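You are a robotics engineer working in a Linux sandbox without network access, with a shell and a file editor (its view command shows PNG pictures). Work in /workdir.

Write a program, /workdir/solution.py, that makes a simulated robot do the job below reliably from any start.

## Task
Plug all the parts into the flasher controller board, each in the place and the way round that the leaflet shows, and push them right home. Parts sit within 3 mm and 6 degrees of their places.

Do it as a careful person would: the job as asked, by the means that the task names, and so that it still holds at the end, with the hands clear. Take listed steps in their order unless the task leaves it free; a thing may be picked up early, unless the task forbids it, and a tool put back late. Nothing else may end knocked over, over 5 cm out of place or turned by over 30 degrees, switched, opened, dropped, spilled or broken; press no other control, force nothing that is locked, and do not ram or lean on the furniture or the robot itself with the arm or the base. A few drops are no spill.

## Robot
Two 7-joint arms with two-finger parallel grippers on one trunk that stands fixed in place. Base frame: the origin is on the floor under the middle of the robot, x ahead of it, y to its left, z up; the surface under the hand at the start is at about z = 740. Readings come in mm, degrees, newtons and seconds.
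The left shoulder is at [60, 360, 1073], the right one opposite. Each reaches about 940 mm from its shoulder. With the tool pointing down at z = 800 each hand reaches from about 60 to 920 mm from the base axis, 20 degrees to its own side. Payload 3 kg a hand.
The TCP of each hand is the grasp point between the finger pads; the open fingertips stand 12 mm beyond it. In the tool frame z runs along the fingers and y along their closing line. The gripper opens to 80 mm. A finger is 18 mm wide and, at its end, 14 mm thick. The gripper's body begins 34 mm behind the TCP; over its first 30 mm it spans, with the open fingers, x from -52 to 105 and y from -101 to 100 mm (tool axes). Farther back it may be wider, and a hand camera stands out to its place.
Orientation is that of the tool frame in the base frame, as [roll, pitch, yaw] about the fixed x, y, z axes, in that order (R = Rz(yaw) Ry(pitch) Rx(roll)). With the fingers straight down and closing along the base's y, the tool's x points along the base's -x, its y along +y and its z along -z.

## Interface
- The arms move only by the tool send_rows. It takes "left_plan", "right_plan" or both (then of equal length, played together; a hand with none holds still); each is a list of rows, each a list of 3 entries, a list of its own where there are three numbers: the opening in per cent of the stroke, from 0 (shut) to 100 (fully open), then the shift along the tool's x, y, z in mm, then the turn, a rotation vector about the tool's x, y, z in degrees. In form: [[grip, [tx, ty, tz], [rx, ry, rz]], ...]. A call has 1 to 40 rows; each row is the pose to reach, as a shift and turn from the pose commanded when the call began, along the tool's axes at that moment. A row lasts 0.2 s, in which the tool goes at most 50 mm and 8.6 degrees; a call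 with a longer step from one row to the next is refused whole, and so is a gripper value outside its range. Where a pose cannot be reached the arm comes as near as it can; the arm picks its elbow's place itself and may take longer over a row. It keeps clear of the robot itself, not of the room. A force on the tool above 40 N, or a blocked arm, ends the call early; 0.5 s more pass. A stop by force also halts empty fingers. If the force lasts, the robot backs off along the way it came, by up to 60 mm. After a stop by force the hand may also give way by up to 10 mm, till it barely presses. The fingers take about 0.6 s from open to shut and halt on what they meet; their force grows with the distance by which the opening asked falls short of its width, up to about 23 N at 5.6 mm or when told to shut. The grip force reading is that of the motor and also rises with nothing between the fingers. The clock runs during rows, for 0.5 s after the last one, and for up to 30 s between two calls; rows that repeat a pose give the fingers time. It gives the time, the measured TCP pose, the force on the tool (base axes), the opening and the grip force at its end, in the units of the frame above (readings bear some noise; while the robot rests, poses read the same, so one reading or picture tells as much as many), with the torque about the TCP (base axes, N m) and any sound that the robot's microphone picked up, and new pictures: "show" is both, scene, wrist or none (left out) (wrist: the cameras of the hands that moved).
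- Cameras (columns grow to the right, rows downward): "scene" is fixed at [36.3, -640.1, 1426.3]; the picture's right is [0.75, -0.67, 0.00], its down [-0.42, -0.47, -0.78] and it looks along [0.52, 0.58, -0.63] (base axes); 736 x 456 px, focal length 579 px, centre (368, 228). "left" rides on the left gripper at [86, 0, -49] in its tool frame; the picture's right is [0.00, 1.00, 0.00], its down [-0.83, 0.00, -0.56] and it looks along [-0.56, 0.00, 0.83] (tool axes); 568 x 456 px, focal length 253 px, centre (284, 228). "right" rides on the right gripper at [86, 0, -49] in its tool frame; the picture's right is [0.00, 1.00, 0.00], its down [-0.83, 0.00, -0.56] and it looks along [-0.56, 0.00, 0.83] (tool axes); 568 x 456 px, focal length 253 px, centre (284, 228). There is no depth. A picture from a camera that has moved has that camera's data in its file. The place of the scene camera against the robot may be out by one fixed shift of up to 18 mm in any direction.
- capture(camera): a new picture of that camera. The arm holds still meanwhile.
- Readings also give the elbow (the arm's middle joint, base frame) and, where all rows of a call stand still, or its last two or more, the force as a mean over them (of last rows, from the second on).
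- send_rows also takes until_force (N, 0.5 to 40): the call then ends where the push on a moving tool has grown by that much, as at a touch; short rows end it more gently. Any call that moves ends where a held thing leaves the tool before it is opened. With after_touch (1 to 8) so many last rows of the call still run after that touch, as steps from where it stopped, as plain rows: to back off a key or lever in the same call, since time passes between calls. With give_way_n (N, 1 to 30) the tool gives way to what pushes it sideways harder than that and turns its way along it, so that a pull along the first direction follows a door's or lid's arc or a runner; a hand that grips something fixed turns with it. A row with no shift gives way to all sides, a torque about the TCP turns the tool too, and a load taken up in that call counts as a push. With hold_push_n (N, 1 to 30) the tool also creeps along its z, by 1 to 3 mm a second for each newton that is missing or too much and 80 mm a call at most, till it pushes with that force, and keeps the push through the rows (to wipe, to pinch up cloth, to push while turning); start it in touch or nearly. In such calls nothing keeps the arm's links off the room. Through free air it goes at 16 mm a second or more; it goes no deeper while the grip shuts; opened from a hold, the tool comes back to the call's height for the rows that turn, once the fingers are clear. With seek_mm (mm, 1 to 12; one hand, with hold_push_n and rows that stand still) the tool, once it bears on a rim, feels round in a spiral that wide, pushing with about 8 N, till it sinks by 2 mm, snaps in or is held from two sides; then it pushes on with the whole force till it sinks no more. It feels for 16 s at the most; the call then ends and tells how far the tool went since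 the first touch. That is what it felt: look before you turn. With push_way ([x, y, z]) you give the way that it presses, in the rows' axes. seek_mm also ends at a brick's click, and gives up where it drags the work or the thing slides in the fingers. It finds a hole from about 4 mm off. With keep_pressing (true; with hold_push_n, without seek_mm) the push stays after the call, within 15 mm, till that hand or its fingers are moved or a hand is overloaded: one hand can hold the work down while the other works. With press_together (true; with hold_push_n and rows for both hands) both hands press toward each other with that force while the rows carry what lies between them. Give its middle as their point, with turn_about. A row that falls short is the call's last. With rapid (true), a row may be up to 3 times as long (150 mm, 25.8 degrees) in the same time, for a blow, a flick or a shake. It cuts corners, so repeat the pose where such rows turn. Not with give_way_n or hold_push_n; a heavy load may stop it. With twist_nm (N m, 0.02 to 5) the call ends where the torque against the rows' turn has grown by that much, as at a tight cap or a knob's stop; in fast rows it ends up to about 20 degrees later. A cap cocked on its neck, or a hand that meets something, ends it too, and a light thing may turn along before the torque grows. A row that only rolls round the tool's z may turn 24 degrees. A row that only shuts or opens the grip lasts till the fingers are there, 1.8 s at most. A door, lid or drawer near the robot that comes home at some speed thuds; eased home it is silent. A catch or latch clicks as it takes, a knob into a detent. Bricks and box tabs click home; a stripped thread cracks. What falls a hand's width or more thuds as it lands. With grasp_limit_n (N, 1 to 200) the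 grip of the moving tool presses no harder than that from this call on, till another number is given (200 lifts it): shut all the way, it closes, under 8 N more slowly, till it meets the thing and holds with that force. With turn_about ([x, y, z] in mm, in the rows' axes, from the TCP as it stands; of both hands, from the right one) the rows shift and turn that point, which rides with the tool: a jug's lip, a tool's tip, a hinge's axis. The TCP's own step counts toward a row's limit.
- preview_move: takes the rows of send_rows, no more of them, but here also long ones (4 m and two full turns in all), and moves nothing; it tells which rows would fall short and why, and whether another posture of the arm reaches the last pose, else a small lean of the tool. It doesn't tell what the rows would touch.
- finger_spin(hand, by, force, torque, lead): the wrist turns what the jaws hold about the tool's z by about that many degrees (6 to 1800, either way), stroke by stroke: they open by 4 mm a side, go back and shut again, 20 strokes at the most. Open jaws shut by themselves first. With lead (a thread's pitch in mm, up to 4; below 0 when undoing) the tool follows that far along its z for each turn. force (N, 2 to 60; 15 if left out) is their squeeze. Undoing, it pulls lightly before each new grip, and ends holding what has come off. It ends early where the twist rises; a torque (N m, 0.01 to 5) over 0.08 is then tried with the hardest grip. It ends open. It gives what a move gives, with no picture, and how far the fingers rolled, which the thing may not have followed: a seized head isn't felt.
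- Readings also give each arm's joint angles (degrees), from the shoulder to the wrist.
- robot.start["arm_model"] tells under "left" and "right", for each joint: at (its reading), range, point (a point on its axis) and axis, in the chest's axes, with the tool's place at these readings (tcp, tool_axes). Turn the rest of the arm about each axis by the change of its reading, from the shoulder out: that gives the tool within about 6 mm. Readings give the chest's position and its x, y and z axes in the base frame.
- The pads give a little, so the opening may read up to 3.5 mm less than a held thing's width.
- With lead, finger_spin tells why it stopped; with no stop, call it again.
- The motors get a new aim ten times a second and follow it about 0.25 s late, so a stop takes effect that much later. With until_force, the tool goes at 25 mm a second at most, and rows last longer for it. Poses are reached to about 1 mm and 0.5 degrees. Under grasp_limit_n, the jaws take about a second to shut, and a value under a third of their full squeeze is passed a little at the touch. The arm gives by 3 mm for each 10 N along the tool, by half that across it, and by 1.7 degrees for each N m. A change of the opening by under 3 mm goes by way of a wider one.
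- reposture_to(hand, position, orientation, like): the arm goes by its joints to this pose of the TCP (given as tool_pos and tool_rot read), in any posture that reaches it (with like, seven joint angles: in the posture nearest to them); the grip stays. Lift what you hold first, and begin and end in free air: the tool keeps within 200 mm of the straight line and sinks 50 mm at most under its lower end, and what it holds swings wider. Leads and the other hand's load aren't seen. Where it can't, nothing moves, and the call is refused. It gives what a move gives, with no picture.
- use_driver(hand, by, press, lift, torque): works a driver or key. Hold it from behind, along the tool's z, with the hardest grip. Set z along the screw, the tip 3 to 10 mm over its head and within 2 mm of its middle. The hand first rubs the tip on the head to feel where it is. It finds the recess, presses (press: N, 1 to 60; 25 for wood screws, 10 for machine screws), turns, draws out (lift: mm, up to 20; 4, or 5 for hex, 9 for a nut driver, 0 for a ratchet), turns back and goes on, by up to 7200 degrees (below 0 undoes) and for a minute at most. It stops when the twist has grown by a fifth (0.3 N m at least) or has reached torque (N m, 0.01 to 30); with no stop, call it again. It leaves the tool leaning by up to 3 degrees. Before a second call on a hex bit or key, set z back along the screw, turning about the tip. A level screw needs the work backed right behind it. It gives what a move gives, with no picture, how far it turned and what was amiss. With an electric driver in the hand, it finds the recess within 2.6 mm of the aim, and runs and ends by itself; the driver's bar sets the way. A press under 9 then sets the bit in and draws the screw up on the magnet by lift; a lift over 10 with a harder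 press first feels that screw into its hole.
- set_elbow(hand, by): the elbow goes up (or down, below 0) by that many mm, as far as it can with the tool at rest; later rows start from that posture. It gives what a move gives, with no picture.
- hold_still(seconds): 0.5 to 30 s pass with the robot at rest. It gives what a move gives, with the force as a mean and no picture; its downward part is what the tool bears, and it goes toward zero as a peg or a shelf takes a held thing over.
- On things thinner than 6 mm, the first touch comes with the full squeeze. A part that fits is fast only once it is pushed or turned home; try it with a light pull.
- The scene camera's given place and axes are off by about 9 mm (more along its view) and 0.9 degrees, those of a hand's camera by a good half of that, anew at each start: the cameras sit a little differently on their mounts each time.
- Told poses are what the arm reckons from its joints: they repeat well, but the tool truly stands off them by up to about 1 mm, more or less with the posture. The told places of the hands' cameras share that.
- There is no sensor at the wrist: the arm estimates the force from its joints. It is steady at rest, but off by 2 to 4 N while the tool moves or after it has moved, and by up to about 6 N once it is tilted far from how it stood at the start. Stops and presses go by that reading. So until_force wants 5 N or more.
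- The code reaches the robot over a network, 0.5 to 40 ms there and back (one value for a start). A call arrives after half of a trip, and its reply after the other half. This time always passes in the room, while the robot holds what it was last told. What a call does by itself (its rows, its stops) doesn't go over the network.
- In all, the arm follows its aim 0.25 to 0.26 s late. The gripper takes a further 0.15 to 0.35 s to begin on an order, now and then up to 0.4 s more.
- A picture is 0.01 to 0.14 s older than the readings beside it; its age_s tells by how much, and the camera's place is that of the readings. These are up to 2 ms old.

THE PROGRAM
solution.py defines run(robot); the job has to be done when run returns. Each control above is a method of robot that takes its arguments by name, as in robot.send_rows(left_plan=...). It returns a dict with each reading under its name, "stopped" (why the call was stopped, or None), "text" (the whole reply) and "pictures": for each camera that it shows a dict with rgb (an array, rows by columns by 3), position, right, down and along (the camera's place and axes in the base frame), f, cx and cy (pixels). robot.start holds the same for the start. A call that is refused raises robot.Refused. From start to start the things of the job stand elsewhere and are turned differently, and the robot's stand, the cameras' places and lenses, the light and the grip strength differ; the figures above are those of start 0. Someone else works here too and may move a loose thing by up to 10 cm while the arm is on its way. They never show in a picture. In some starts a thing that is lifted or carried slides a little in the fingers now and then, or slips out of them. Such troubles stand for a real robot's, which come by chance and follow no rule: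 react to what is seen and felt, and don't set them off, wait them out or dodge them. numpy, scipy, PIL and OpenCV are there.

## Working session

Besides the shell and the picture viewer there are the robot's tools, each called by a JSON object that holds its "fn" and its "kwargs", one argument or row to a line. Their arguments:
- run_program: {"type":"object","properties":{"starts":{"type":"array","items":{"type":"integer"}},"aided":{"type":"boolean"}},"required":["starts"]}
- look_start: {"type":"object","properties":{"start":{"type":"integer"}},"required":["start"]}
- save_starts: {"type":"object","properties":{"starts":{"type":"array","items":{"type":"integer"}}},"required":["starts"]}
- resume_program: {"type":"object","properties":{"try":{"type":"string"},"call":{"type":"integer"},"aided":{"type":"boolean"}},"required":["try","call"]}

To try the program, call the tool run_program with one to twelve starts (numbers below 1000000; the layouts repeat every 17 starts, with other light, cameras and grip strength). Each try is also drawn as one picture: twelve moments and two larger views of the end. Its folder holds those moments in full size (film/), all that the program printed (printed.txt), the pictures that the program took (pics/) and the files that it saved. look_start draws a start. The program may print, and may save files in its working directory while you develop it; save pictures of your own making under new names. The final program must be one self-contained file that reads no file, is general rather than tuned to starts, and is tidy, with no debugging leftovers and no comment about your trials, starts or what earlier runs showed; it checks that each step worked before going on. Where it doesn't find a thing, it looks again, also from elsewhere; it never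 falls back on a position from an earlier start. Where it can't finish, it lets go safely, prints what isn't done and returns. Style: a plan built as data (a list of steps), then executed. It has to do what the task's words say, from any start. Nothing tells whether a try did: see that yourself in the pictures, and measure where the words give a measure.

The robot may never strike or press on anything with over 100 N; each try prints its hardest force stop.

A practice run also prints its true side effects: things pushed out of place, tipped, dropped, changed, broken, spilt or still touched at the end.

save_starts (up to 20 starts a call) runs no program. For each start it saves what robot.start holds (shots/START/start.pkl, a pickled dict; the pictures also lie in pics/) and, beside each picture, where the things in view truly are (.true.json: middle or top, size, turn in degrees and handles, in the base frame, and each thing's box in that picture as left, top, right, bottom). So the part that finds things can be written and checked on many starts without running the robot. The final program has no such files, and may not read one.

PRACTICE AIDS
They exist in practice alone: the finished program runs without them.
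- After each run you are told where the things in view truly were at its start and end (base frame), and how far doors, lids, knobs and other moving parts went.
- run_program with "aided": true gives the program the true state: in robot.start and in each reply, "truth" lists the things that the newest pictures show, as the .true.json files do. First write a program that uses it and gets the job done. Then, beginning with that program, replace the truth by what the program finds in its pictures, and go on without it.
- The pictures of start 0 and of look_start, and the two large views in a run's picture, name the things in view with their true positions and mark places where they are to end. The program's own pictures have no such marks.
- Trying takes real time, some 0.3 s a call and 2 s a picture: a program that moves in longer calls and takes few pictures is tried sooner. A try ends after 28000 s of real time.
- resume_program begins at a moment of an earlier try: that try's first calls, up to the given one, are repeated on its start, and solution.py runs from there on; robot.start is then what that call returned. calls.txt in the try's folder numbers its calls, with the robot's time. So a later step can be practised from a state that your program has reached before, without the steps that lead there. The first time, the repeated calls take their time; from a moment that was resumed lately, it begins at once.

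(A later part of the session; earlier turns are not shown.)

{"fn": "run_program", "kwargs": {
  "starts": [204,205,206,207,208,209,210,211,212,213,214,215]
}}

```text
start 204: the program ran to its end; ended at 601 s after 307 calls; force stops 0; side effects: none; picture: runs/020_start204/film.png
truly, at the start (base frame, mm): relay middle [655.0, 32.0, 758.0], turned -9.0 degrees; red fuse middle [629.0, 158.0, 742.0], turned -106.0 degrees; green terminal plug middle [438.0, 79.0, 751.0], turned 8.0 degrees; relay middle [650.0, 120.0, 758.0], turned -25.0 degrees; yellow fuse middle [409.0, -195.0, 742.0], turned 132.0 degrees; green terminal plug middle [660.0, -4.0, 751.0], turned -106.0 degrees; relay middle [341.0, -45.0, 758.0], turned 172.0 degrees; blue fuse middle [410.0, -74.0, 742.0], turned -133.0 degrees; green terminal plug middle [637.0, -299.0, 751.0], turned 164.0 degrees; orange terminal plug middle [417.0, -383.0, 751.0], turned 106.0 degrees; timer card middle [573.0, -306.0, 769.0], turned -87.0 degrees; buzzer middle [415.0, -147.0, 752.0], turned -47.0 degrees; black knob middle [410.0, 41.0, 749.0], turned -94.0 degrees; parts holder middle [531.0, -285.0, 748.0], turned -87.0 degrees; parts holder middle [533.0, 132.0, 748.0], turned -90.0 degrees; yellow lead middle [473.0, -563.0, 742.0]
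truly, at the end (base frame, mm): relay middle [535.0, 10.0, 786.0], turned -90.0 degrees; red fuse middle [493.0, 10.0, 779.0], turned 90.0 degrees; green terminal plug middle [577.0, -32.0, 779.0], turned -90.0 degrees; relay middle [535.0, -32.0, 786.0], turned -90.0 degrees; yellow fuse middle [493.0, -32.0, 779.0], turned 90.0 degrees; green terminal plug middle [577.0, 10.0, 779.0], turned -90.0 degrees; relay middle [535.0, -74.0, 786.0], turned -90.0 degrees; blue fuse middle [493.0, -74.0, 780.0], turned 90.0 degrees; green terminal plug middle [577.0, -74.0, 779.0], turned -89.0 degrees; orange terminal plug middle [577.0, -168.0, 780.0], turned -90.0 degrees; timer card middle [535.0, -142.0, 789.0], turned -90.0 degrees; buzzer middle [495.0, -120.0, 780.0], turned -87.0 degrees; black knob middle [495.0, -172.0, 783.0], turned -94.0 degrees; parts holder middle [531.0, -285.0, 748.0], turned -87.0 degrees; parts holder middle [533.0, 132.0, 748.0], turned -90.0 degrees; yellow lead middle [473.0, -563.0, 742.0]
All the parts are plugged in.

start 205: the program ran to its end; ended at 752 s after 386 calls; force stops 0; side effects: none; picture: runs/020_start205/film.png
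truly, at the start (base frame, mm): relay middle [536.0, 143.0, 758.0], turned 13.0 degrees; red fuse middle [815.0, 203.0, 742.0], turned -3.0 degrees; green terminal plug middle [518.0, 274.0, 751.0], turned -13.0 degrees; relay middle [782.0, -22.0, 758.0], turned -133.0 degrees; yellow fuse middle [686.0, -141.0, 742.0], turned -167.0 degrees; green terminal plug middle [770.0, 185.0, 751.0], turned -62.0 degrees; relay middle [564.0, -295.0, 758.0], turned -110.0 degrees; blue fuse middle [838.0, 84.0, 742.0], turned -100.0 degrees; green terminal plug middle [832.0, -60.0, 751.0], turned 100.0 degrees; orange terminal plug middle [667.0, -230.0, 760.0], turned 95.0 degrees; timer card middle [709.0, -226.0, 769.0], turned -85.0 degrees; buzzer middle [489.0, 8.0, 752.0], turned 72.0 degrees; black knob middle [786.0, -193.0, 749.0], turned -72.0 degrees; parts holder middle [665.0, -207.0, 748.0], turned -85.0 degrees; parts holder middle [683.0, 232.0, 748.0], turned -90.0 degrees; blue lead middle [523.0, -463.0, 742.0]
truly, at the end (base frame, mm): relay middle [685.0, 110.0, 786.0], turned -91.0 degrees; red fuse middle [643.0, 110.0, 779.0], turned 90.0 degrees; green terminal plug middle [727.0, 26.0, 779.0], turned -90.0 degrees; relay middle [685.0, 68.0, 786.0], turned -90.0 degrees; yellow fuse middle [643.0, 68.0, 779.0], turned 90.0 degrees; green terminal plug middle [727.0, 110.0, 780.0], turned -90.0 degrees; relay middle [685.0, 26.0, 786.0], turned -91.0 degrees; blue fuse middle [643.0, 26.0, 779.0], turned 90.0 degrees; green terminal plug middle [727.0, 68.0, 779.0], turned -90.0 degrees; orange terminal plug middle [727.0, -68.0, 779.0], turned -90.0 degrees; timer card middle [685.0, -42.0, 789.0], turned -90.0 degrees; buzzer middle [645.0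, -20.0, 780.0], turned 92.0 degrees; black knob middle [645.0, -72.0, 783.0], turned -70.0 degrees; parts holder middle [664.0, -207.0, 748.0], turned -85.0 degrees; parts holder middle [683.0, 232.0, 748.0], turned -90.0 degrees; blue lead middle [523.0, -463.0, 742.0]
relay into RELAY 2: it slipped out of the fingers
blue fuse into FUSE 3: it isn't where it was
All the parts are plugged in.

start 206: the program ran to its end; ended at 829 s after 395 calls; force stops 1, the hardest at 40 N; side effects: none; picture: runs/020_start206/film.png
truly, at the start (base frame, mm): relay middle [673.0, 92.0, 758.0], turned -74.0 degrees; red fuse middle [490.0, 374.0, 742.0], turned 179.0 degrees; green terminal plug middle [425.0, 281.0, 751.0], turned -39.0 degrees; relay middle [422.0, 44.0, 758.0], turned -85.0 degrees; yellow fuse middle [352.0, 8.0, 742.0], turned 38.0 degrees; green terminal plug middle [647.0, 216.0, 751.0], turned -79.0 degrees; relay middle [343.0, 137.0, 758.0], turned -111.0 degrees; blue fuse middle [649.0, 404.0, 742.0], turned 63.0 degrees; green terminal plug middle [568.0, -15.0, 751.0], turned -80.0 degrees; orange terminal plug middle [649.0, -193.0, 751.0], turned 3.0 degrees; timer card middle [575.0, -122.0, 769.0], turned -90.0 degrees; buzzer middle [643.0, 145.0, 752.0], turned -156.0 degrees; black knob middle [647.0, -28.0, 749.0], turned -58.0 degrees; parts holder middle [534.0, -99.0, 748.0], turned -90.0 degrees; parts holder middle [532.0, 316.0, 748.0], turned -87.0 degrees; yellow lead middle [473.0, -363.0, 742.0]
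truly, at the end (base frame, mm): relay middle [535.0, 210.0, 786.0], turned -90.0 degrees; red fuse middle [493.0, 210.0, 779.0], turned 90.0 degrees; green terminal plug middle [577.0, 126.0, 779.0], turned -90.0 degrees; relay middle [535.0, 168.0, 786.0], turned -90.0 degrees; yellow fuse middle [493.0, 168.0, 779.0], turned 90.0 degrees; green terminal plug middle [577.0, 210.0, 780.0], turned -90.0 degrees; relay middle [535.0, 126.0, 786.0], turned -90.0 degrees; blue fuse middle [493.0, 126.0, 780.0], turned 90.0 degrees; green terminal plug middle [577.0, 168.0, 779.0], turned -91.0 degrees; orange terminal plug middle [577.0, 32.0, 779.0], turned -90.0 degrees; timer card middle [535.0, 58.0, 789.0], turned -90.0 degrees; buzzer middle [495.0, 80.0, 780.0], turned -90.0 degrees; black knob middle [495.0, 28.0, 783.0], turned -58.0 degrees; parts holder middle [533.0, -99.0, 748.0], turned -90.0 degrees; parts holder middle [532.0, 316.0, 748.0], turned -87.0 degrees; yellow lead middle [473.0, -363.0, 742.0]
relay into RELAY 3: the right arm was held up: stopped in row 2 (right hand): the held thing left the tool; the commanded pose is now the measured one
All the parts are plugged in.

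start 207: the program ran to its end; ended at 832 s after 425 calls; force stops 1, the hardest at 40 N; side effects: none; picture: runs/020_start207/film.png
truly, at the start (base frame, mm): relay middle [572.0, 69.0, 748.0], turned 83.0 degrees; red fuse middle [836.0, -46.0, 742.0], turned -16.0 degrees; green terminal plug middle [486.0, 127.0, 751.0], turned 90.0 degrees; relay middle [894.0, 117.0, 758.0], turned -12.0 degrees; yellow fuse middle [808.0, -92.0, 742.0], turned -81.0 degrees; green terminal plug middle [568.0, -24.0, 751.0], turned 160.0 degrees; relay middle [552.0, -80.0, 758.0], turned -96.0 degrees; blue fuse middle [554.0, -134.0, 742.0], turned 62.0 degrees; green terminal plug middle [799.0, -342.0, 751.0], turned 98.0 degrees; orange terminal plug middle [706.0, -408.0, 751.0], turned 75.0 degrees; timer card middle [715.0, -303.0, 769.0], turned -86.0 degrees; buzzer middle [621.0, -409.0, 752.0], turned -123.0 degrees; black knob middle [498.0, -395.0, 749.0], turned -122.0 degrees; blue lead middle [523.0, -562.0, 742.0]; yellow lead middle [623.0, -563.0, 742.0]; parts holder middle [672.0, -283.0, 748.0], turned -86.0 degrees
truly, at the end (base frame, mm): relay middle [685.0, -32.0, 786.0], turned -90.0 degrees; red fuse middle [643.0, 10.0, 779.0], turned 90.0 degrees; green terminal plug middle [727.0, -32.0, 779.0], turned -90.0 degrees; relay middle [685.0, -74.0, 786.0], turned -90.0 degrees; yellow fuse middle [643.0, -32.0, 780.0], turned 90.0 degrees; green terminal plug middle [727.0, 10.0, 779.0], turned -90.0 degrees; relay middle [685.0, 10.0, 786.0], turned -90.0 degrees; blue fuse middle [643.0, -74.0, 779.0], turned 90.0 degrees; green terminal plug middle [727.0, -74.0, 780.0], turned -90.0 degrees; orange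 terminal plug middle [727.0, -168.0, 780.0], turned -90.0 degrees; timer card middle [686.0, -142.0, 789.0], turned -90.0 degrees; buzzer middle [645.0, -120.0, 780.0], turned -88.0 degrees; black knob middle [645.0, -172.0, 783.0], turned -126.0 degrees; blue lead middle [523.0, -562.0, 742.0]; yellow lead middle [623.0, -563.0, 742.0]; parts holder middle [673.0, -283.0, 748.0], turned -85.0 degrees
green plug into LAMP 2: it isn't where it was
timer card into TIMER: it doesn't go in
All the parts are plugged in.

start 208: the program ran to its end; ended at 793 s after 413 calls; force stops 0; side effects: none; picture: runs/020_start208/film.png
truly, at the start (base frame, mm): relay middle [736.0, 175.0, 758.0], turned 56.0 degrees; red fuse middle [420.0, 192.0, 742.0], turned 5.0 degrees; green terminal plug middle [593.0, 362.0, 760.0], turned -89.0 degrees; relay middle [723.0, 357.0, 758.0], turned -176.0 degrees; yellow fuse middle [432.0, -52.0, 742.0], turned 60.0 degrees; green terminal plug middle [637.0, 317.0, 760.0], turned 1.0 degrees; relay middle [480.0, 137.0, 748.0], turned 91.0 degrees; blue fuse middle [454.0, 346.0, 742.0], turned 94.0 degrees; green terminal plug middle [717.0, -84.0, 751.0], turned -131.0 degrees; orange terminal plug middle [456.0, -118.0, 751.0], turned -170.0 degrees; timer card middle [656.0, -132.0, 769.0], turned -87.0 degrees; buzzer middle [715.0, 3.0, 752.0], turned 162.0 degrees; black knob middle [405.0, 77.0, 749.0], turned 93.0 degrees; parts holder middle [593.0, 339.0, 748.0], turned -89.0 degrees; parts holder middle [614.0, -111.0, 748.0], turned -87.0 degrees; yellow lead middle [523.0, -363.0, 742.0]
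truly, at the end (base frame, mm): relay middle [585.0, 210.0, 786.0], turned -90.0 degrees; red fuse middle [543.0, 211.0, 780.0], turned 90.0 degrees; green terminal plug middle [627.0, 168.0, 780.0], turned -90.0 degrees; relay middle [585.0, 126.0, 786.0], turned -90.0 degrees; yellow fuse middle [543.0, 168.0, 779.0], turned 90.0 degrees; green terminal plug middle [627.0, 210.0, 779.0], turned -90.0 degrees; relay middle [585.0, 168.0, 786.0], turned -90.0 degrees; blue fuse middle [543.0, 126.0, 779.0], turned 90.0 degrees; green terminal plug middle [627.0, 126.0, 779.0], turned -90.0 degrees; orange terminal plug middle [627.0, 32.0, 780.0], turned -90.0 degrees; timer card middle [585.0, 58.0, 789.0], turned -90.0 degrees; buzzer middle [545.0, 80.0, 780.0], turned 90.0 degrees; black knob middle [545.0, 28.0, 783.0], turned 91.0 degrees; parts holder middle [593.0, 339.0, 748.0], turned -89.0 degrees; parts holder middle [614.0, -111.0, 748.0], turned -87.0 degrees; yellow lead middle [523.0, -363.0, 742.0]
blue fuse into FUSE 3: it doesn't go in
red fuse into FUSE 1: the fingers shut to 0.0 mm
red fuse into FUSE 1: it isn't where it was
All the parts are plugged in.

start 209: the program ran to its end; ended at 622 s after 308 calls; force stops 0; side effects: none; picture: runs/020_start209/film.png
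truly, at the start (base frame, mm): relay middle [464.0, 98.0, 758.0], turned 25.0 degrees; red fuse middle [405.0, 89.0, 742.0], turned 163.0 degrees; green terminal plug middle [745.0, 285.0, 751.0], turned -47.0 degrees; relay middle [675.0, 166.0, 758.0], turned 171.0 degrees; yellow fuse middle [581.0, -128.0, 742.0], turned 72.0 degrees; green terminal plug middle [728.0, 47.0, 751.0], turned -81.0 degrees; relay middle [422.0, 30.0, 758.0], turned -52.0 degrees; blue fuse middle [419.0, 276.0, 742.0], turned 124.0 degrees; green terminal plug middle [712.0, -56.0, 751.0], turned 31.0 degrees; orange terminal plug middle [682.0, -223.0, 751.0], turned 84.0 degrees; timer card middle [625.0, -215.0, 769.0], turned -90.0 degrees; buzzer middle [423.0, -85.0, 752.0], turned 89.0 degrees; black knob middle [636.0, -310.0, 749.0], turned 18.0 degrees; parts holder middle [583.0, 232.0, 748.0], turned -90.0 degrees; parts holder middle [583.0, -192.0, 748.0], turned -90.0 degrees; yellow lead middle [523.0, -463.0, 742.0]
truly, at the end (base frame, mm): relay middle [585.0, 68.0, 786.0], turned -90.0 degrees; red fuse middle [543.0, 110.0, 779.0], turned 90.0 degrees; green terminal plug middle [627.0, 26.0, 779.0], turned -90.0 degrees; relay middle [585.0, 110.0, 786.0], turned -90.0 degrees; yellow fuse middle [543.0, 68.0, 779.0], turned 90.0 degrees; green terminal plug middle [627.0, 110.0, 779.0], turned -90.0 degrees; relay middle [585.0, 26.0, 786.0], turned -91.0 degrees; blue fuse middle [543.0, 26.0, 779.0], turned 90.0 degrees; green terminal plug middle [627.0, 67.0, 780.0], turned -91.0 degrees; orange terminal plug middle [627.0, -68.0, 779.0], turned -90.0 degrees; timer card middle [585.0, -42.0, 789.0], turned -90.0 degrees; buzzer middle [545.0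, -20.0, 780.0], turned 91.0 degrees; black knob middle [545.0, -72.0, 783.0], turned 110.0 degrees; parts holder middle [583.0, 232.0, 748.0], turned -90.0 degrees; parts holder middle [584.0, -194.0, 748.0], turned -90.0 degrees; yellow lead middle [523.0, -463.0, 742.0]
All the parts are plugged in.

start 210: the program ran to its end; ended at 782 s after 389 calls; force stops 0; side effects: none; picture: runs/020_start210/film.png
truly, at the start (base frame, mm): relay middle [383.0, 105.0, 758.0], turned -31.0 degrees; red fuse middle [637.0, 237.0, 742.0], turned -79.0 degrees; green terminal plug middle [375.0, 303.0, 751.0], turned -158.0 degrees; relay middle [669.0, 184.0, 758.0], turned 143.0 degrees; yellow fuse middle [535.0, -193.0, 742.0], turned 16.0 degrees; green terminal plug middle [551.0, 262.0, 751.0], turned 139.0 degrees; relay middle [667.0, 75.0, 758.0], turned -17.0 degrees; blue fuse middle [405.0, 57.0, 742.0], turned 85.0 degrees; green terminal plug middle [430.0, -24.0, 751.0], turned 95.0 degrees; orange terminal plug middle [664.0, -204.0, 751.0], turned -124.0 degrees; timer card middle [575.0, -115.0, 769.0], turned -90.0 degrees; buzzer middle [664.0, 22.0, 752.0], turned -10.0 degrees; black knob middle [340.0, 60.0, 749.0], turned 4.0 degrees; leaflet middle [819.0, 52.0, 873.0], turned -91.0 degrees; parts holder middle [533.0, -92.0, 748.0], turned -90.0 degrees; parts holder middle [533.0, 332.0, 748.0], turned -90.0 degrees
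truly, at the end (base frame, mm): relay middle [535.0, 126.0, 786.0], turned -90.0 degrees; red fuse middle [493.0, 211.0, 780.0], turned 90.0 degrees; green terminal plug middle [577.0, 126.0, 780.0], turned -90.0 degrees; relay middle [535.0, 210.0, 786.0], turned -90.0 degrees; yellow fuse middle [493.0, 168.0, 779.0], turned 90.0 degrees; green terminal plug middle [577.0, 210.0, 779.0], turned -90.0 degrees; relay middle [535.0, 168.0, 786.0], turned -90.0 degrees; blue fuse middle [493.0, 126.0, 779.0], turned 90.0 degrees; green terminal plug middle [577.0, 168.0, 780.0], turned -90.0 degrees; orange terminal plug middle [577.0, 32.0, 780.0], turned -90.0 degrees; timer card middle [535.0, 58.0, 789.0], turned -91.0 degrees; buzzer middle [495.0, 80.0, 780.0], turned -90.0 degrees; black knob middle [495.0, 28.0, 783.0], turned 6.0 degrees; parts holder middle [533.0, -92.0, 748.0], turned -90.0 degrees; leaflet middle [819.0, 52.0, 873.0], turned -91.0 degrees; parts holder middle [533.0, 332.0, 748.0], turned -90.0 degrees
green plug into LAMP 1: it isn't where it was
green plug into LAMP 1: it isn't where it was
All the parts are plugged in.

start 211: the program ran to its end; ended at 664 s after 330 calls; force stops 0; side effects: none; picture: runs/020_start211/film.png
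truly, at the start (base frame, mm): relay middle [599.0, -86.0, 758.0], turned -101.0 degrees; red fuse middle [563.0, 76.0, 742.0], turned -90.0 degrees; green terminal plug middle [625.0, 162.0, 748.0], turned -31.0 degrees; relay middle [843.0, 149.0, 758.0], turned -32.0 degrees; yellow fuse middle [595.0, -17.0, 742.0], turned 134.0 degrees; green terminal plug middle [782.0, 60.0, 751.0], turned 144.0 degrees; relay middle [592.0, -243.0, 758.0], turned -96.0 degrees; blue fuse middle [631.0, -186.0, 742.0], turned 145.0 degrees; green terminal plug middle [873.0, -324.0, 751.0], turned -8.0 degrees; orange terminal plug middle [705.0, -404.0, 751.0], turned -117.0 degrees; timer card middle [793.0, -333.0, 769.0], turned -92.0 degrees; buzzer middle [645.0, -244.0, 752.0], turned 61.0 degrees; black knob middle [820.0, -421.0, 749.0], turned -175.0 degrees; parts holder middle [733.0, 132.0, 748.0], turned -90.0 degrees; blue lead middle [573.0, -563.0, 742.0]; yellow lead middle [673.0, -563.0, 742.0]
truly, at the end (base frame, mm): relay middle [735.0, 10.0, 786.0], turned -90.0 degrees; red fuse middle [693.0, 10.0, 780.0], turned 90.0 degrees; green terminal plug middle [777.0, 10.0, 779.0], turned -90.0 degrees; relay middle [735.0, -32.0, 786.0], turned -90.0 degrees; yellow fuse middle [693.0, -32.0, 779.0], turned 90.0 degrees; green terminal plug middle [777.0, -32.0, 779.0], turned -90.0 degrees; relay middle [735.0, -74.0, 786.0], turned -90.0 degrees; blue fuse middle [693.0, -74.0, 779.0], turned -90.0 degrees; green terminal plug middle [777.0, -74.0, 779.0], turned -90.0 degrees; orange terminal plug middle [777.0, -168.0, 779.0], turned -91.0 degrees; timer card middle [735.0, -142.0, 789.0], turned -90.0 degrees; buzzer middle [695.0, -120.0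, 780.0], turned 92.0 degrees; black knob middle [695.0, -172.0, 783.0], turned -83.0 degrees; parts holder middle [733.0, 132.0, 748.0], turned -90.0 degrees; blue lead middle [573.0, -563.0, 742.0]; yellow lead middle [673.0, -563.0, 742.0]
blue fuse into FUSE 3: the right arm was held up: stopped in row 12 (right hand): the held thing left the tool; the commanded pose is now the measured one
All the parts are plugged in.

start 212: the program ran to its end; ended at 608 s after 310 calls; force stops 0; side effects: none; picture: runs/020_start212/film.png
truly, at the start (base frame, mm): relay middle [649.0, 250.0, 758.0], turned 135.0 degrees; red fuse middle [420.0, 247.0, 742.0], turned -31.0 degrees; green terminal plug middle [332.0, 335.0, 751.0], turned -109.0 degrees; relay middle [529.0, 395.0, 758.0], turned -42.0 degrees; yellow fuse middle [399.0, -108.0, 742.0], turned 130.0 degrees; green terminal plug middle [534.0, 260.0, 751.0], turned 179.0 degrees; relay middle [368.0, 201.0, 758.0], turned 8.0 degrees; blue fuse middle [655.0, 192.0, 742.0], turned -154.0 degrees; green terminal plug middle [674.0, -61.0, 751.0], turned -101.0 degrees; orange terminal plug middle [571.0, -159.0, 760.0], turned 98.0 degrees; timer card middle [612.0, -154.0, 769.0], turned -82.0 degrees; buzzer middle [421.0, 165.0, 752.0], turned 118.0 degrees; black knob middle [337.0, -16.0, 749.0], turned 175.0 degrees; parts holder middle [533.0, 332.0, 748.0], turned -90.0 degrees; parts holder middle [568.0, -137.0, 748.0], turned -82.0 degrees; leaflet middle [795.0, 179.0, 873.0], turned -93.0 degrees
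truly, at the end (base frame, mm): relay middle [535.0, 210.0, 786.0], turned -90.0 degrees; red fuse middle [493.0, 210.0, 779.0], turned 90.0 degrees; green terminal plug middle [577.0, 126.0, 779.0], turned -90.0 degrees; relay middle [535.0, 126.0, 786.0], turned -90.0 degrees; yellow fuse middle [493.0, 169.0, 780.0], turned 90.0 degrees; green terminal plug middle [577.0, 210.0, 780.0], turned -90.0 degrees; relay middle [535.0, 168.0, 786.0], turned -90.0 degrees; blue fuse middle [493.0, 126.0, 779.0], turned 90.0 degrees; green terminal plug middle [577.0, 168.0, 779.0], turned -90.0 degrees; orange terminal plug middle [577.0, 32.0, 779.0], turned -90.0 degrees; timer card middle [535.0, 58.0, 789.0], turned -90.0 degrees; buzzer middle [495.0, 80.0, 780.0], turned 90.0 degrees; black knob middle [495.0, 28.0, 783.0], turned 179.0 degrees; parts holder middle [533.0, 332.0, 748.0], turned -90.0 degrees; parts holder middle [568.0, -137.0, 748.0], turned -83.0 degrees; leaflet middle [795.0, 179.0, 873.0], turned -93.0 degrees
All the parts are plugged in.

start 213: the program ran to its end; ended at 582 s after 285 calls; force stops 0; side effects: none; picture: runs/020_start213/film.png
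truly, at the start (base frame, mm): relay middle [485.0, 197.0, 758.0], turned -66.0 degrees; red fuse middle [439.0, 166.0, 742.0], turned 13.0 degrees; green terminal plug middle [570.0, 375.0, 751.0], turned 85.0 degrees; relay middle [524.0, 111.0, 758.0], turned 176.0 degrees; yellow fuse middle [499.0, -79.0, 742.0], turned -53.0 degrees; green terminal plug middle [717.0, 228.0, 748.0], turned -84.0 degrees; relay middle [452.0, -13.0, 758.0], turned -66.0 degrees; blue fuse middle [437.0, 226.0, 742.0], turned -36.0 degrees; green terminal plug middle [755.0, -132.0, 751.0], turned 86.0 degrees; orange terminal plug middle [709.0, -234.0, 751.0], turned -127.0 degrees; timer card middle [675.0, -165.0, 769.0], turned -90.0 degrees; buzzer middle [814.0, -19.0, 752.0], turned 104.0 degrees; black knob middle [753.0, 154.0, 749.0], turned -125.0 degrees; parts holder middle [633.0, -142.0, 748.0], turned -90.0 degrees; parts holder middle [683.0, 319.0, 748.0], turned -91.0 degrees; blue lead middle [473.0, -412.0, 742.0]
truly, at the end (base frame, mm): relay middle [635.0, 118.0, 786.0], turned -90.0 degrees; red fuse middle [593.0, 160.0, 780.0], turned 90.0 degrees; green terminal plug middle [677.0, 76.0, 779.0], turned -90.0 degrees; relay middle [635.0, 160.0, 786.0], turned -90.0 degrees; yellow fuse middle [593.0, 118.0, 779.0], turned 90.0 degrees; green terminal plug middle [677.0, 160.0, 779.0], turned -92.0 degrees; relay middle [635.0, 76.0, 786.0], turned -90.0 degrees; blue fuse middle [593.0, 76.0, 779.0], turned 90.0 degrees; green terminal plug middle [677.0, 118.0, 779.0], turned -90.0 degrees; orange terminal plug middle [677.0, -18.0, 780.0], turned -90.0 degrees; timer card middle [635.0, 8.0, 789.0], turned -90.0 degrees; buzzer middle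 [595.0, 30.0, 780.0], turned 90.0 degrees; black knob middle [595.0, -22.0, 783.0], turned -124.0 degrees; parts holder middle [632.0, -142.0, 748.0], turned -90.0 degrees; parts holder middle [683.0, 319.0, 748.0], turned -91.0 degrees; blue lead middle [473.0, -412.0, 742.0]
All the parts are plugged in.

start 214: the program ran to its end; ended at 702 s after 363 calls; force stops 0; side effects: none; picture: runs/020_start214/film.png
truly, at the start (base frame, mm): relay middle [520.0, -60.0, 758.0], turned 178.0 degrees; red fuse middle [773.0, -131.0, 742.0], turned 87.0 degrees; green terminal plug middle [447.0, 43.0, 751.0], turned -136.0 degrees; relay middle [545.0, 258.0, 758.0], turned 21.0 degrees; yellow fuse middle [398.0, -292.0, 742.0], turned 13.0 degrees; green terminal plug middle [679.0, 116.0, 747.0], turned -33.0 degrees; relay middle [472.0, -18.0, 758.0], turned 171.0 degrees; blue fuse middle [526.0, 121.0, 742.0], turned -67.0 degrees; green terminal plug middle [597.0, -174.0, 751.0], turned -77.0 degrees; orange terminal plug middle [674.0, -287.0, 760.0], turned 83.0 degrees; timer card middle [716.0, -293.0, 769.0], turned -97.0 degrees; buzzer middle [439.0, -203.0, 752.0], turned 22.0 degrees; black knob middle [530.0, -182.0, 749.0], turned 12.0 degrees; parts holder middle [677.0, -265.0, 748.0], turned -97.0 degrees; parts holder middle [633.0, 182.0, 748.0], turned -90.0 degrees; yellow lead middle [573.0, -513.0, 742.0]
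truly, at the end (base frame, mm): relay middle [635.0, 60.0, 786.0], turned -90.0 degrees; red fuse middle [593.0, 60.0, 779.0], turned 90.0 degrees; green terminal plug middle [677.0, -25.0, 779.0], turned -90.0 degrees; relay middle [635.0, -24.0, 786.0], turned -90.0 degrees; yellow fuse middle [593.0, 18.0, 779.0], turned 90.0 degrees; green terminal plug middle [677.0, 60.0, 779.0], turned -90.0 degrees; relay middle [635.0, 18.0, 786.0], turned -90.0 degrees; blue fuse middle [593.0, -24.0, 780.0], turned -90.0 degrees; green terminal plug middle [677.0, 18.0, 779.0], turned -90.0 degrees; orange terminal plug middle [677.0, -118.0, 779.0], turned -90.0 degrees; timer card middle [636.0, -92.0, 789.0], turned -90.0 degrees; buzzer middle [595.0, -70.0, 779.0], turned 92.0 degrees; black knob middle [595.0, -122.0, 783.0], turned 13.0 degrees; parts holder middle [677.0, -263.0, 748.0], turned -97.0 degrees; parts holder middle [633.0, 182.0, 748.0], turned -90.0 degrees; yellow lead middle [573.0, -513.0, 742.0]
orange plug into 12 V IN: the right arm was held up: stopped in row 21 (right hand): the held thing left the tool; the commanded pose is now the measured one
All the parts are plugged in.

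start 215: the program ran to its end; ended at 782 s after 389 calls; force stops 0; side effects: none; picture: runs/020_start215/film.png
truly, at the start (base frame, mm): relay middle [521.0, 189.0, 758.0], turned 119.0 degrees; red fuse middle [839.0, 310.0, 742.0], turned 163.0 degrees; green terminal plug middle [776.0, 253.0, 747.0], turned -99.0 degrees; relay middle [540.0, 1.0, 758.0], turned 11.0 degrees; yellow fuse middle [805.0, -32.0, 742.0], turned -144.0 degrees; green terminal plug middle [832.0, 200.0, 751.0], turned -13.0 degrees; relay middle [775.0, -151.0, 758.0], turned 36.0 degrees; blue fuse middle [577.0, 167.0, 742.0], turned 79.0 degrees; green terminal plug middle [750.0, -279.0, 751.0], turned -89.0 degrees; orange terminal plug middle [705.0, -277.0, 751.0], turned 65.0 degrees; timer card middle [709.0, -204.0, 769.0], turned -95.0 degrees; buzzer middle [518.0, -126.0, 752.0], turned -86.0 degrees; black knob middle [789.0, -209.0, 749.0], turned 71.0 degrees; blue lead middle [523.0, -462.0, 742.0]; yellow lead middle [623.0, -463.0, 742.0]; parts holder middle [683.0, 232.0, 748.0], turned -90.0 degrees
truly, at the end (base frame, mm): relay middle [685.0, 68.0, 786.0], turned -90.0 degrees; red fuse middle [643.0, 110.0, 779.0], turned 90.0 degrees; green terminal plug middle [727.0, 68.0, 779.0], turned -90.0 degrees; relay middle [685.0, 110.0, 786.0], turned -90.0 degrees; yellow fuse middle [643.0, 68.0, 779.0], turned 90.0 degrees; green terminal plug middle [727.0, 110.0, 779.0], turned -89.0 degrees; relay middle [685.0, 26.0, 786.0], turned -90.0 degrees; blue fuse middle [643.0, 26.0, 779.0], turned 90.0 degrees; green terminal plug middle [727.0, 26.0, 779.0], turned -90.0 degrees; orange terminal plug middle [727.0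, -68.0, 780.0], turned -90.0 degrees; timer card middle [685.0, -42.0, 789.0], turned -90.0 degrees; buzzer middle [645.0, -20.0, 780.0], turned -90.0 degrees; black knob middle [645.0, -72.0, 783.0], turned 71.0 degrees; blue lead middle [523.0, -462.0, 742.0]; yellow lead middle [623.0, -463.0, 742.0]; parts holder middle [683.0, 232.0, 748.0], turned -90.0 degrees
All the parts are plugged in.
```

```bash
cd /workdir; cmp solution.py tmp/sol.py && echo same; ls runs/020_start207 runs/020_start207/film
```

```text
same
runs/020_start207:
calls.txt
film
film.png
pics
printed.txt
solution.py

runs/020_start207/film:
00_0s.png
01_27s.png
02_90s.png
03_119s.png
04_151s.png
05_196s.png
06_262s.png
07_326s.png
08_434s.png
09_540s.png
10_708s.png
11_832s.png
```

View /workdir/runs/020_start208/film.png

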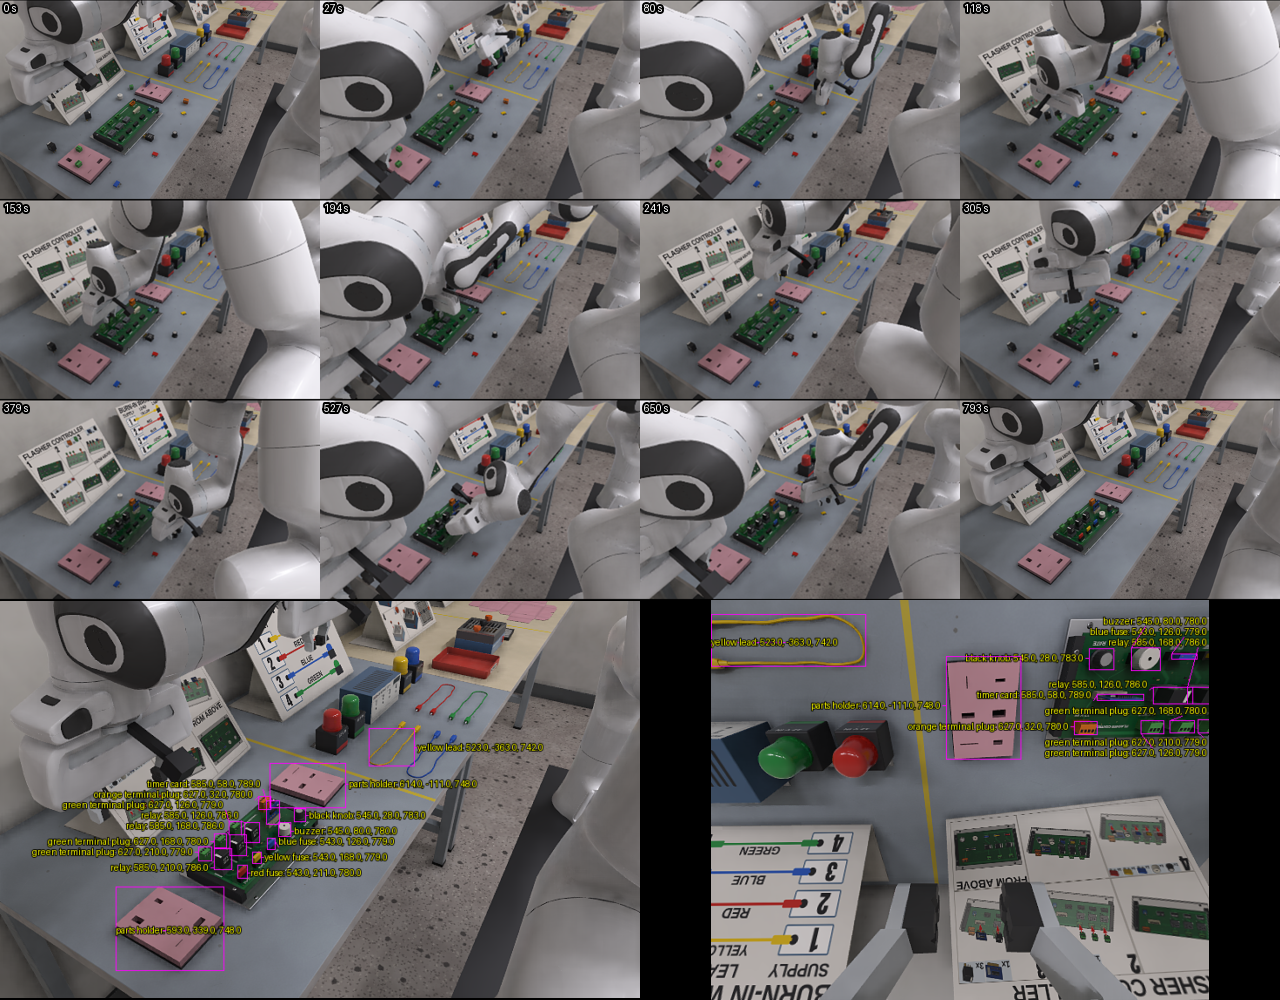

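```bash
cd /workdir; ls runs/020_start208/pics/*.png | tail -n 8; ls runs/020_start208/pics/*.png | head -n 20 | tr '\n' ' '; python3 - <<'EOF'
import cv2,glob,numpy as np
fs=sorted(glob.glob('runs/020_start208/pics/*.png'),key=lambda f:int(f.split('/')[-1].split('_')[0]))
ims=[cv2.resize(cv2.imread(f),None,fx=1.4,fy=1.4,interpolation=cv2.INTER_CUBIC) for f in fs[-2:]+[fs[5],fs[8]]]
cv2.imwrite('tmp/v.png',np.vstack([np.hstack(ims[:2]),np.hstack(ims[2:])]))
EOF
```

```text
runs/020_start208/pics/426_right.png
runs/020_start208/pics/431_left.png
runs/020_start208/pics/433_left.png
runs/020_start208/pics/435_left.png
runs/020_start208/pics/440_right.png
runs/020_start208/pics/448_right.png
runs/020_start208/pics/454_right.png
runs/020_start208/pics/456_right.png
runs/020_start208/pics/000_left.png runs/020_start208/pics/000_right.png runs/020_start208/pics/000_scene.png runs/020_start208/pics/002_left.png runs/020_start208/pics/004_right.png runs/020_start208/pics/008_left.png runs/020_start208/pics/010_left.png runs/020_start208/pics/013_left.png runs/020_start208/pics/015_left.png runs/020_start208/pics/017_left.png runs/020_start208/pics/020_left.png runs/020_start208/pics/025_right.png runs/020_start208/pics/027_right.png runs/020_start208/pics/029_right.png runs/020_start208/pics/032_right.png runs/020_start208/pics/034_right.png runs/020_start208/pics/036_right.png runs/020_start208/pics/041_right.png runs/020_start208/pics/049_right.png runs/020_start208/pics/057_right.png 
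```

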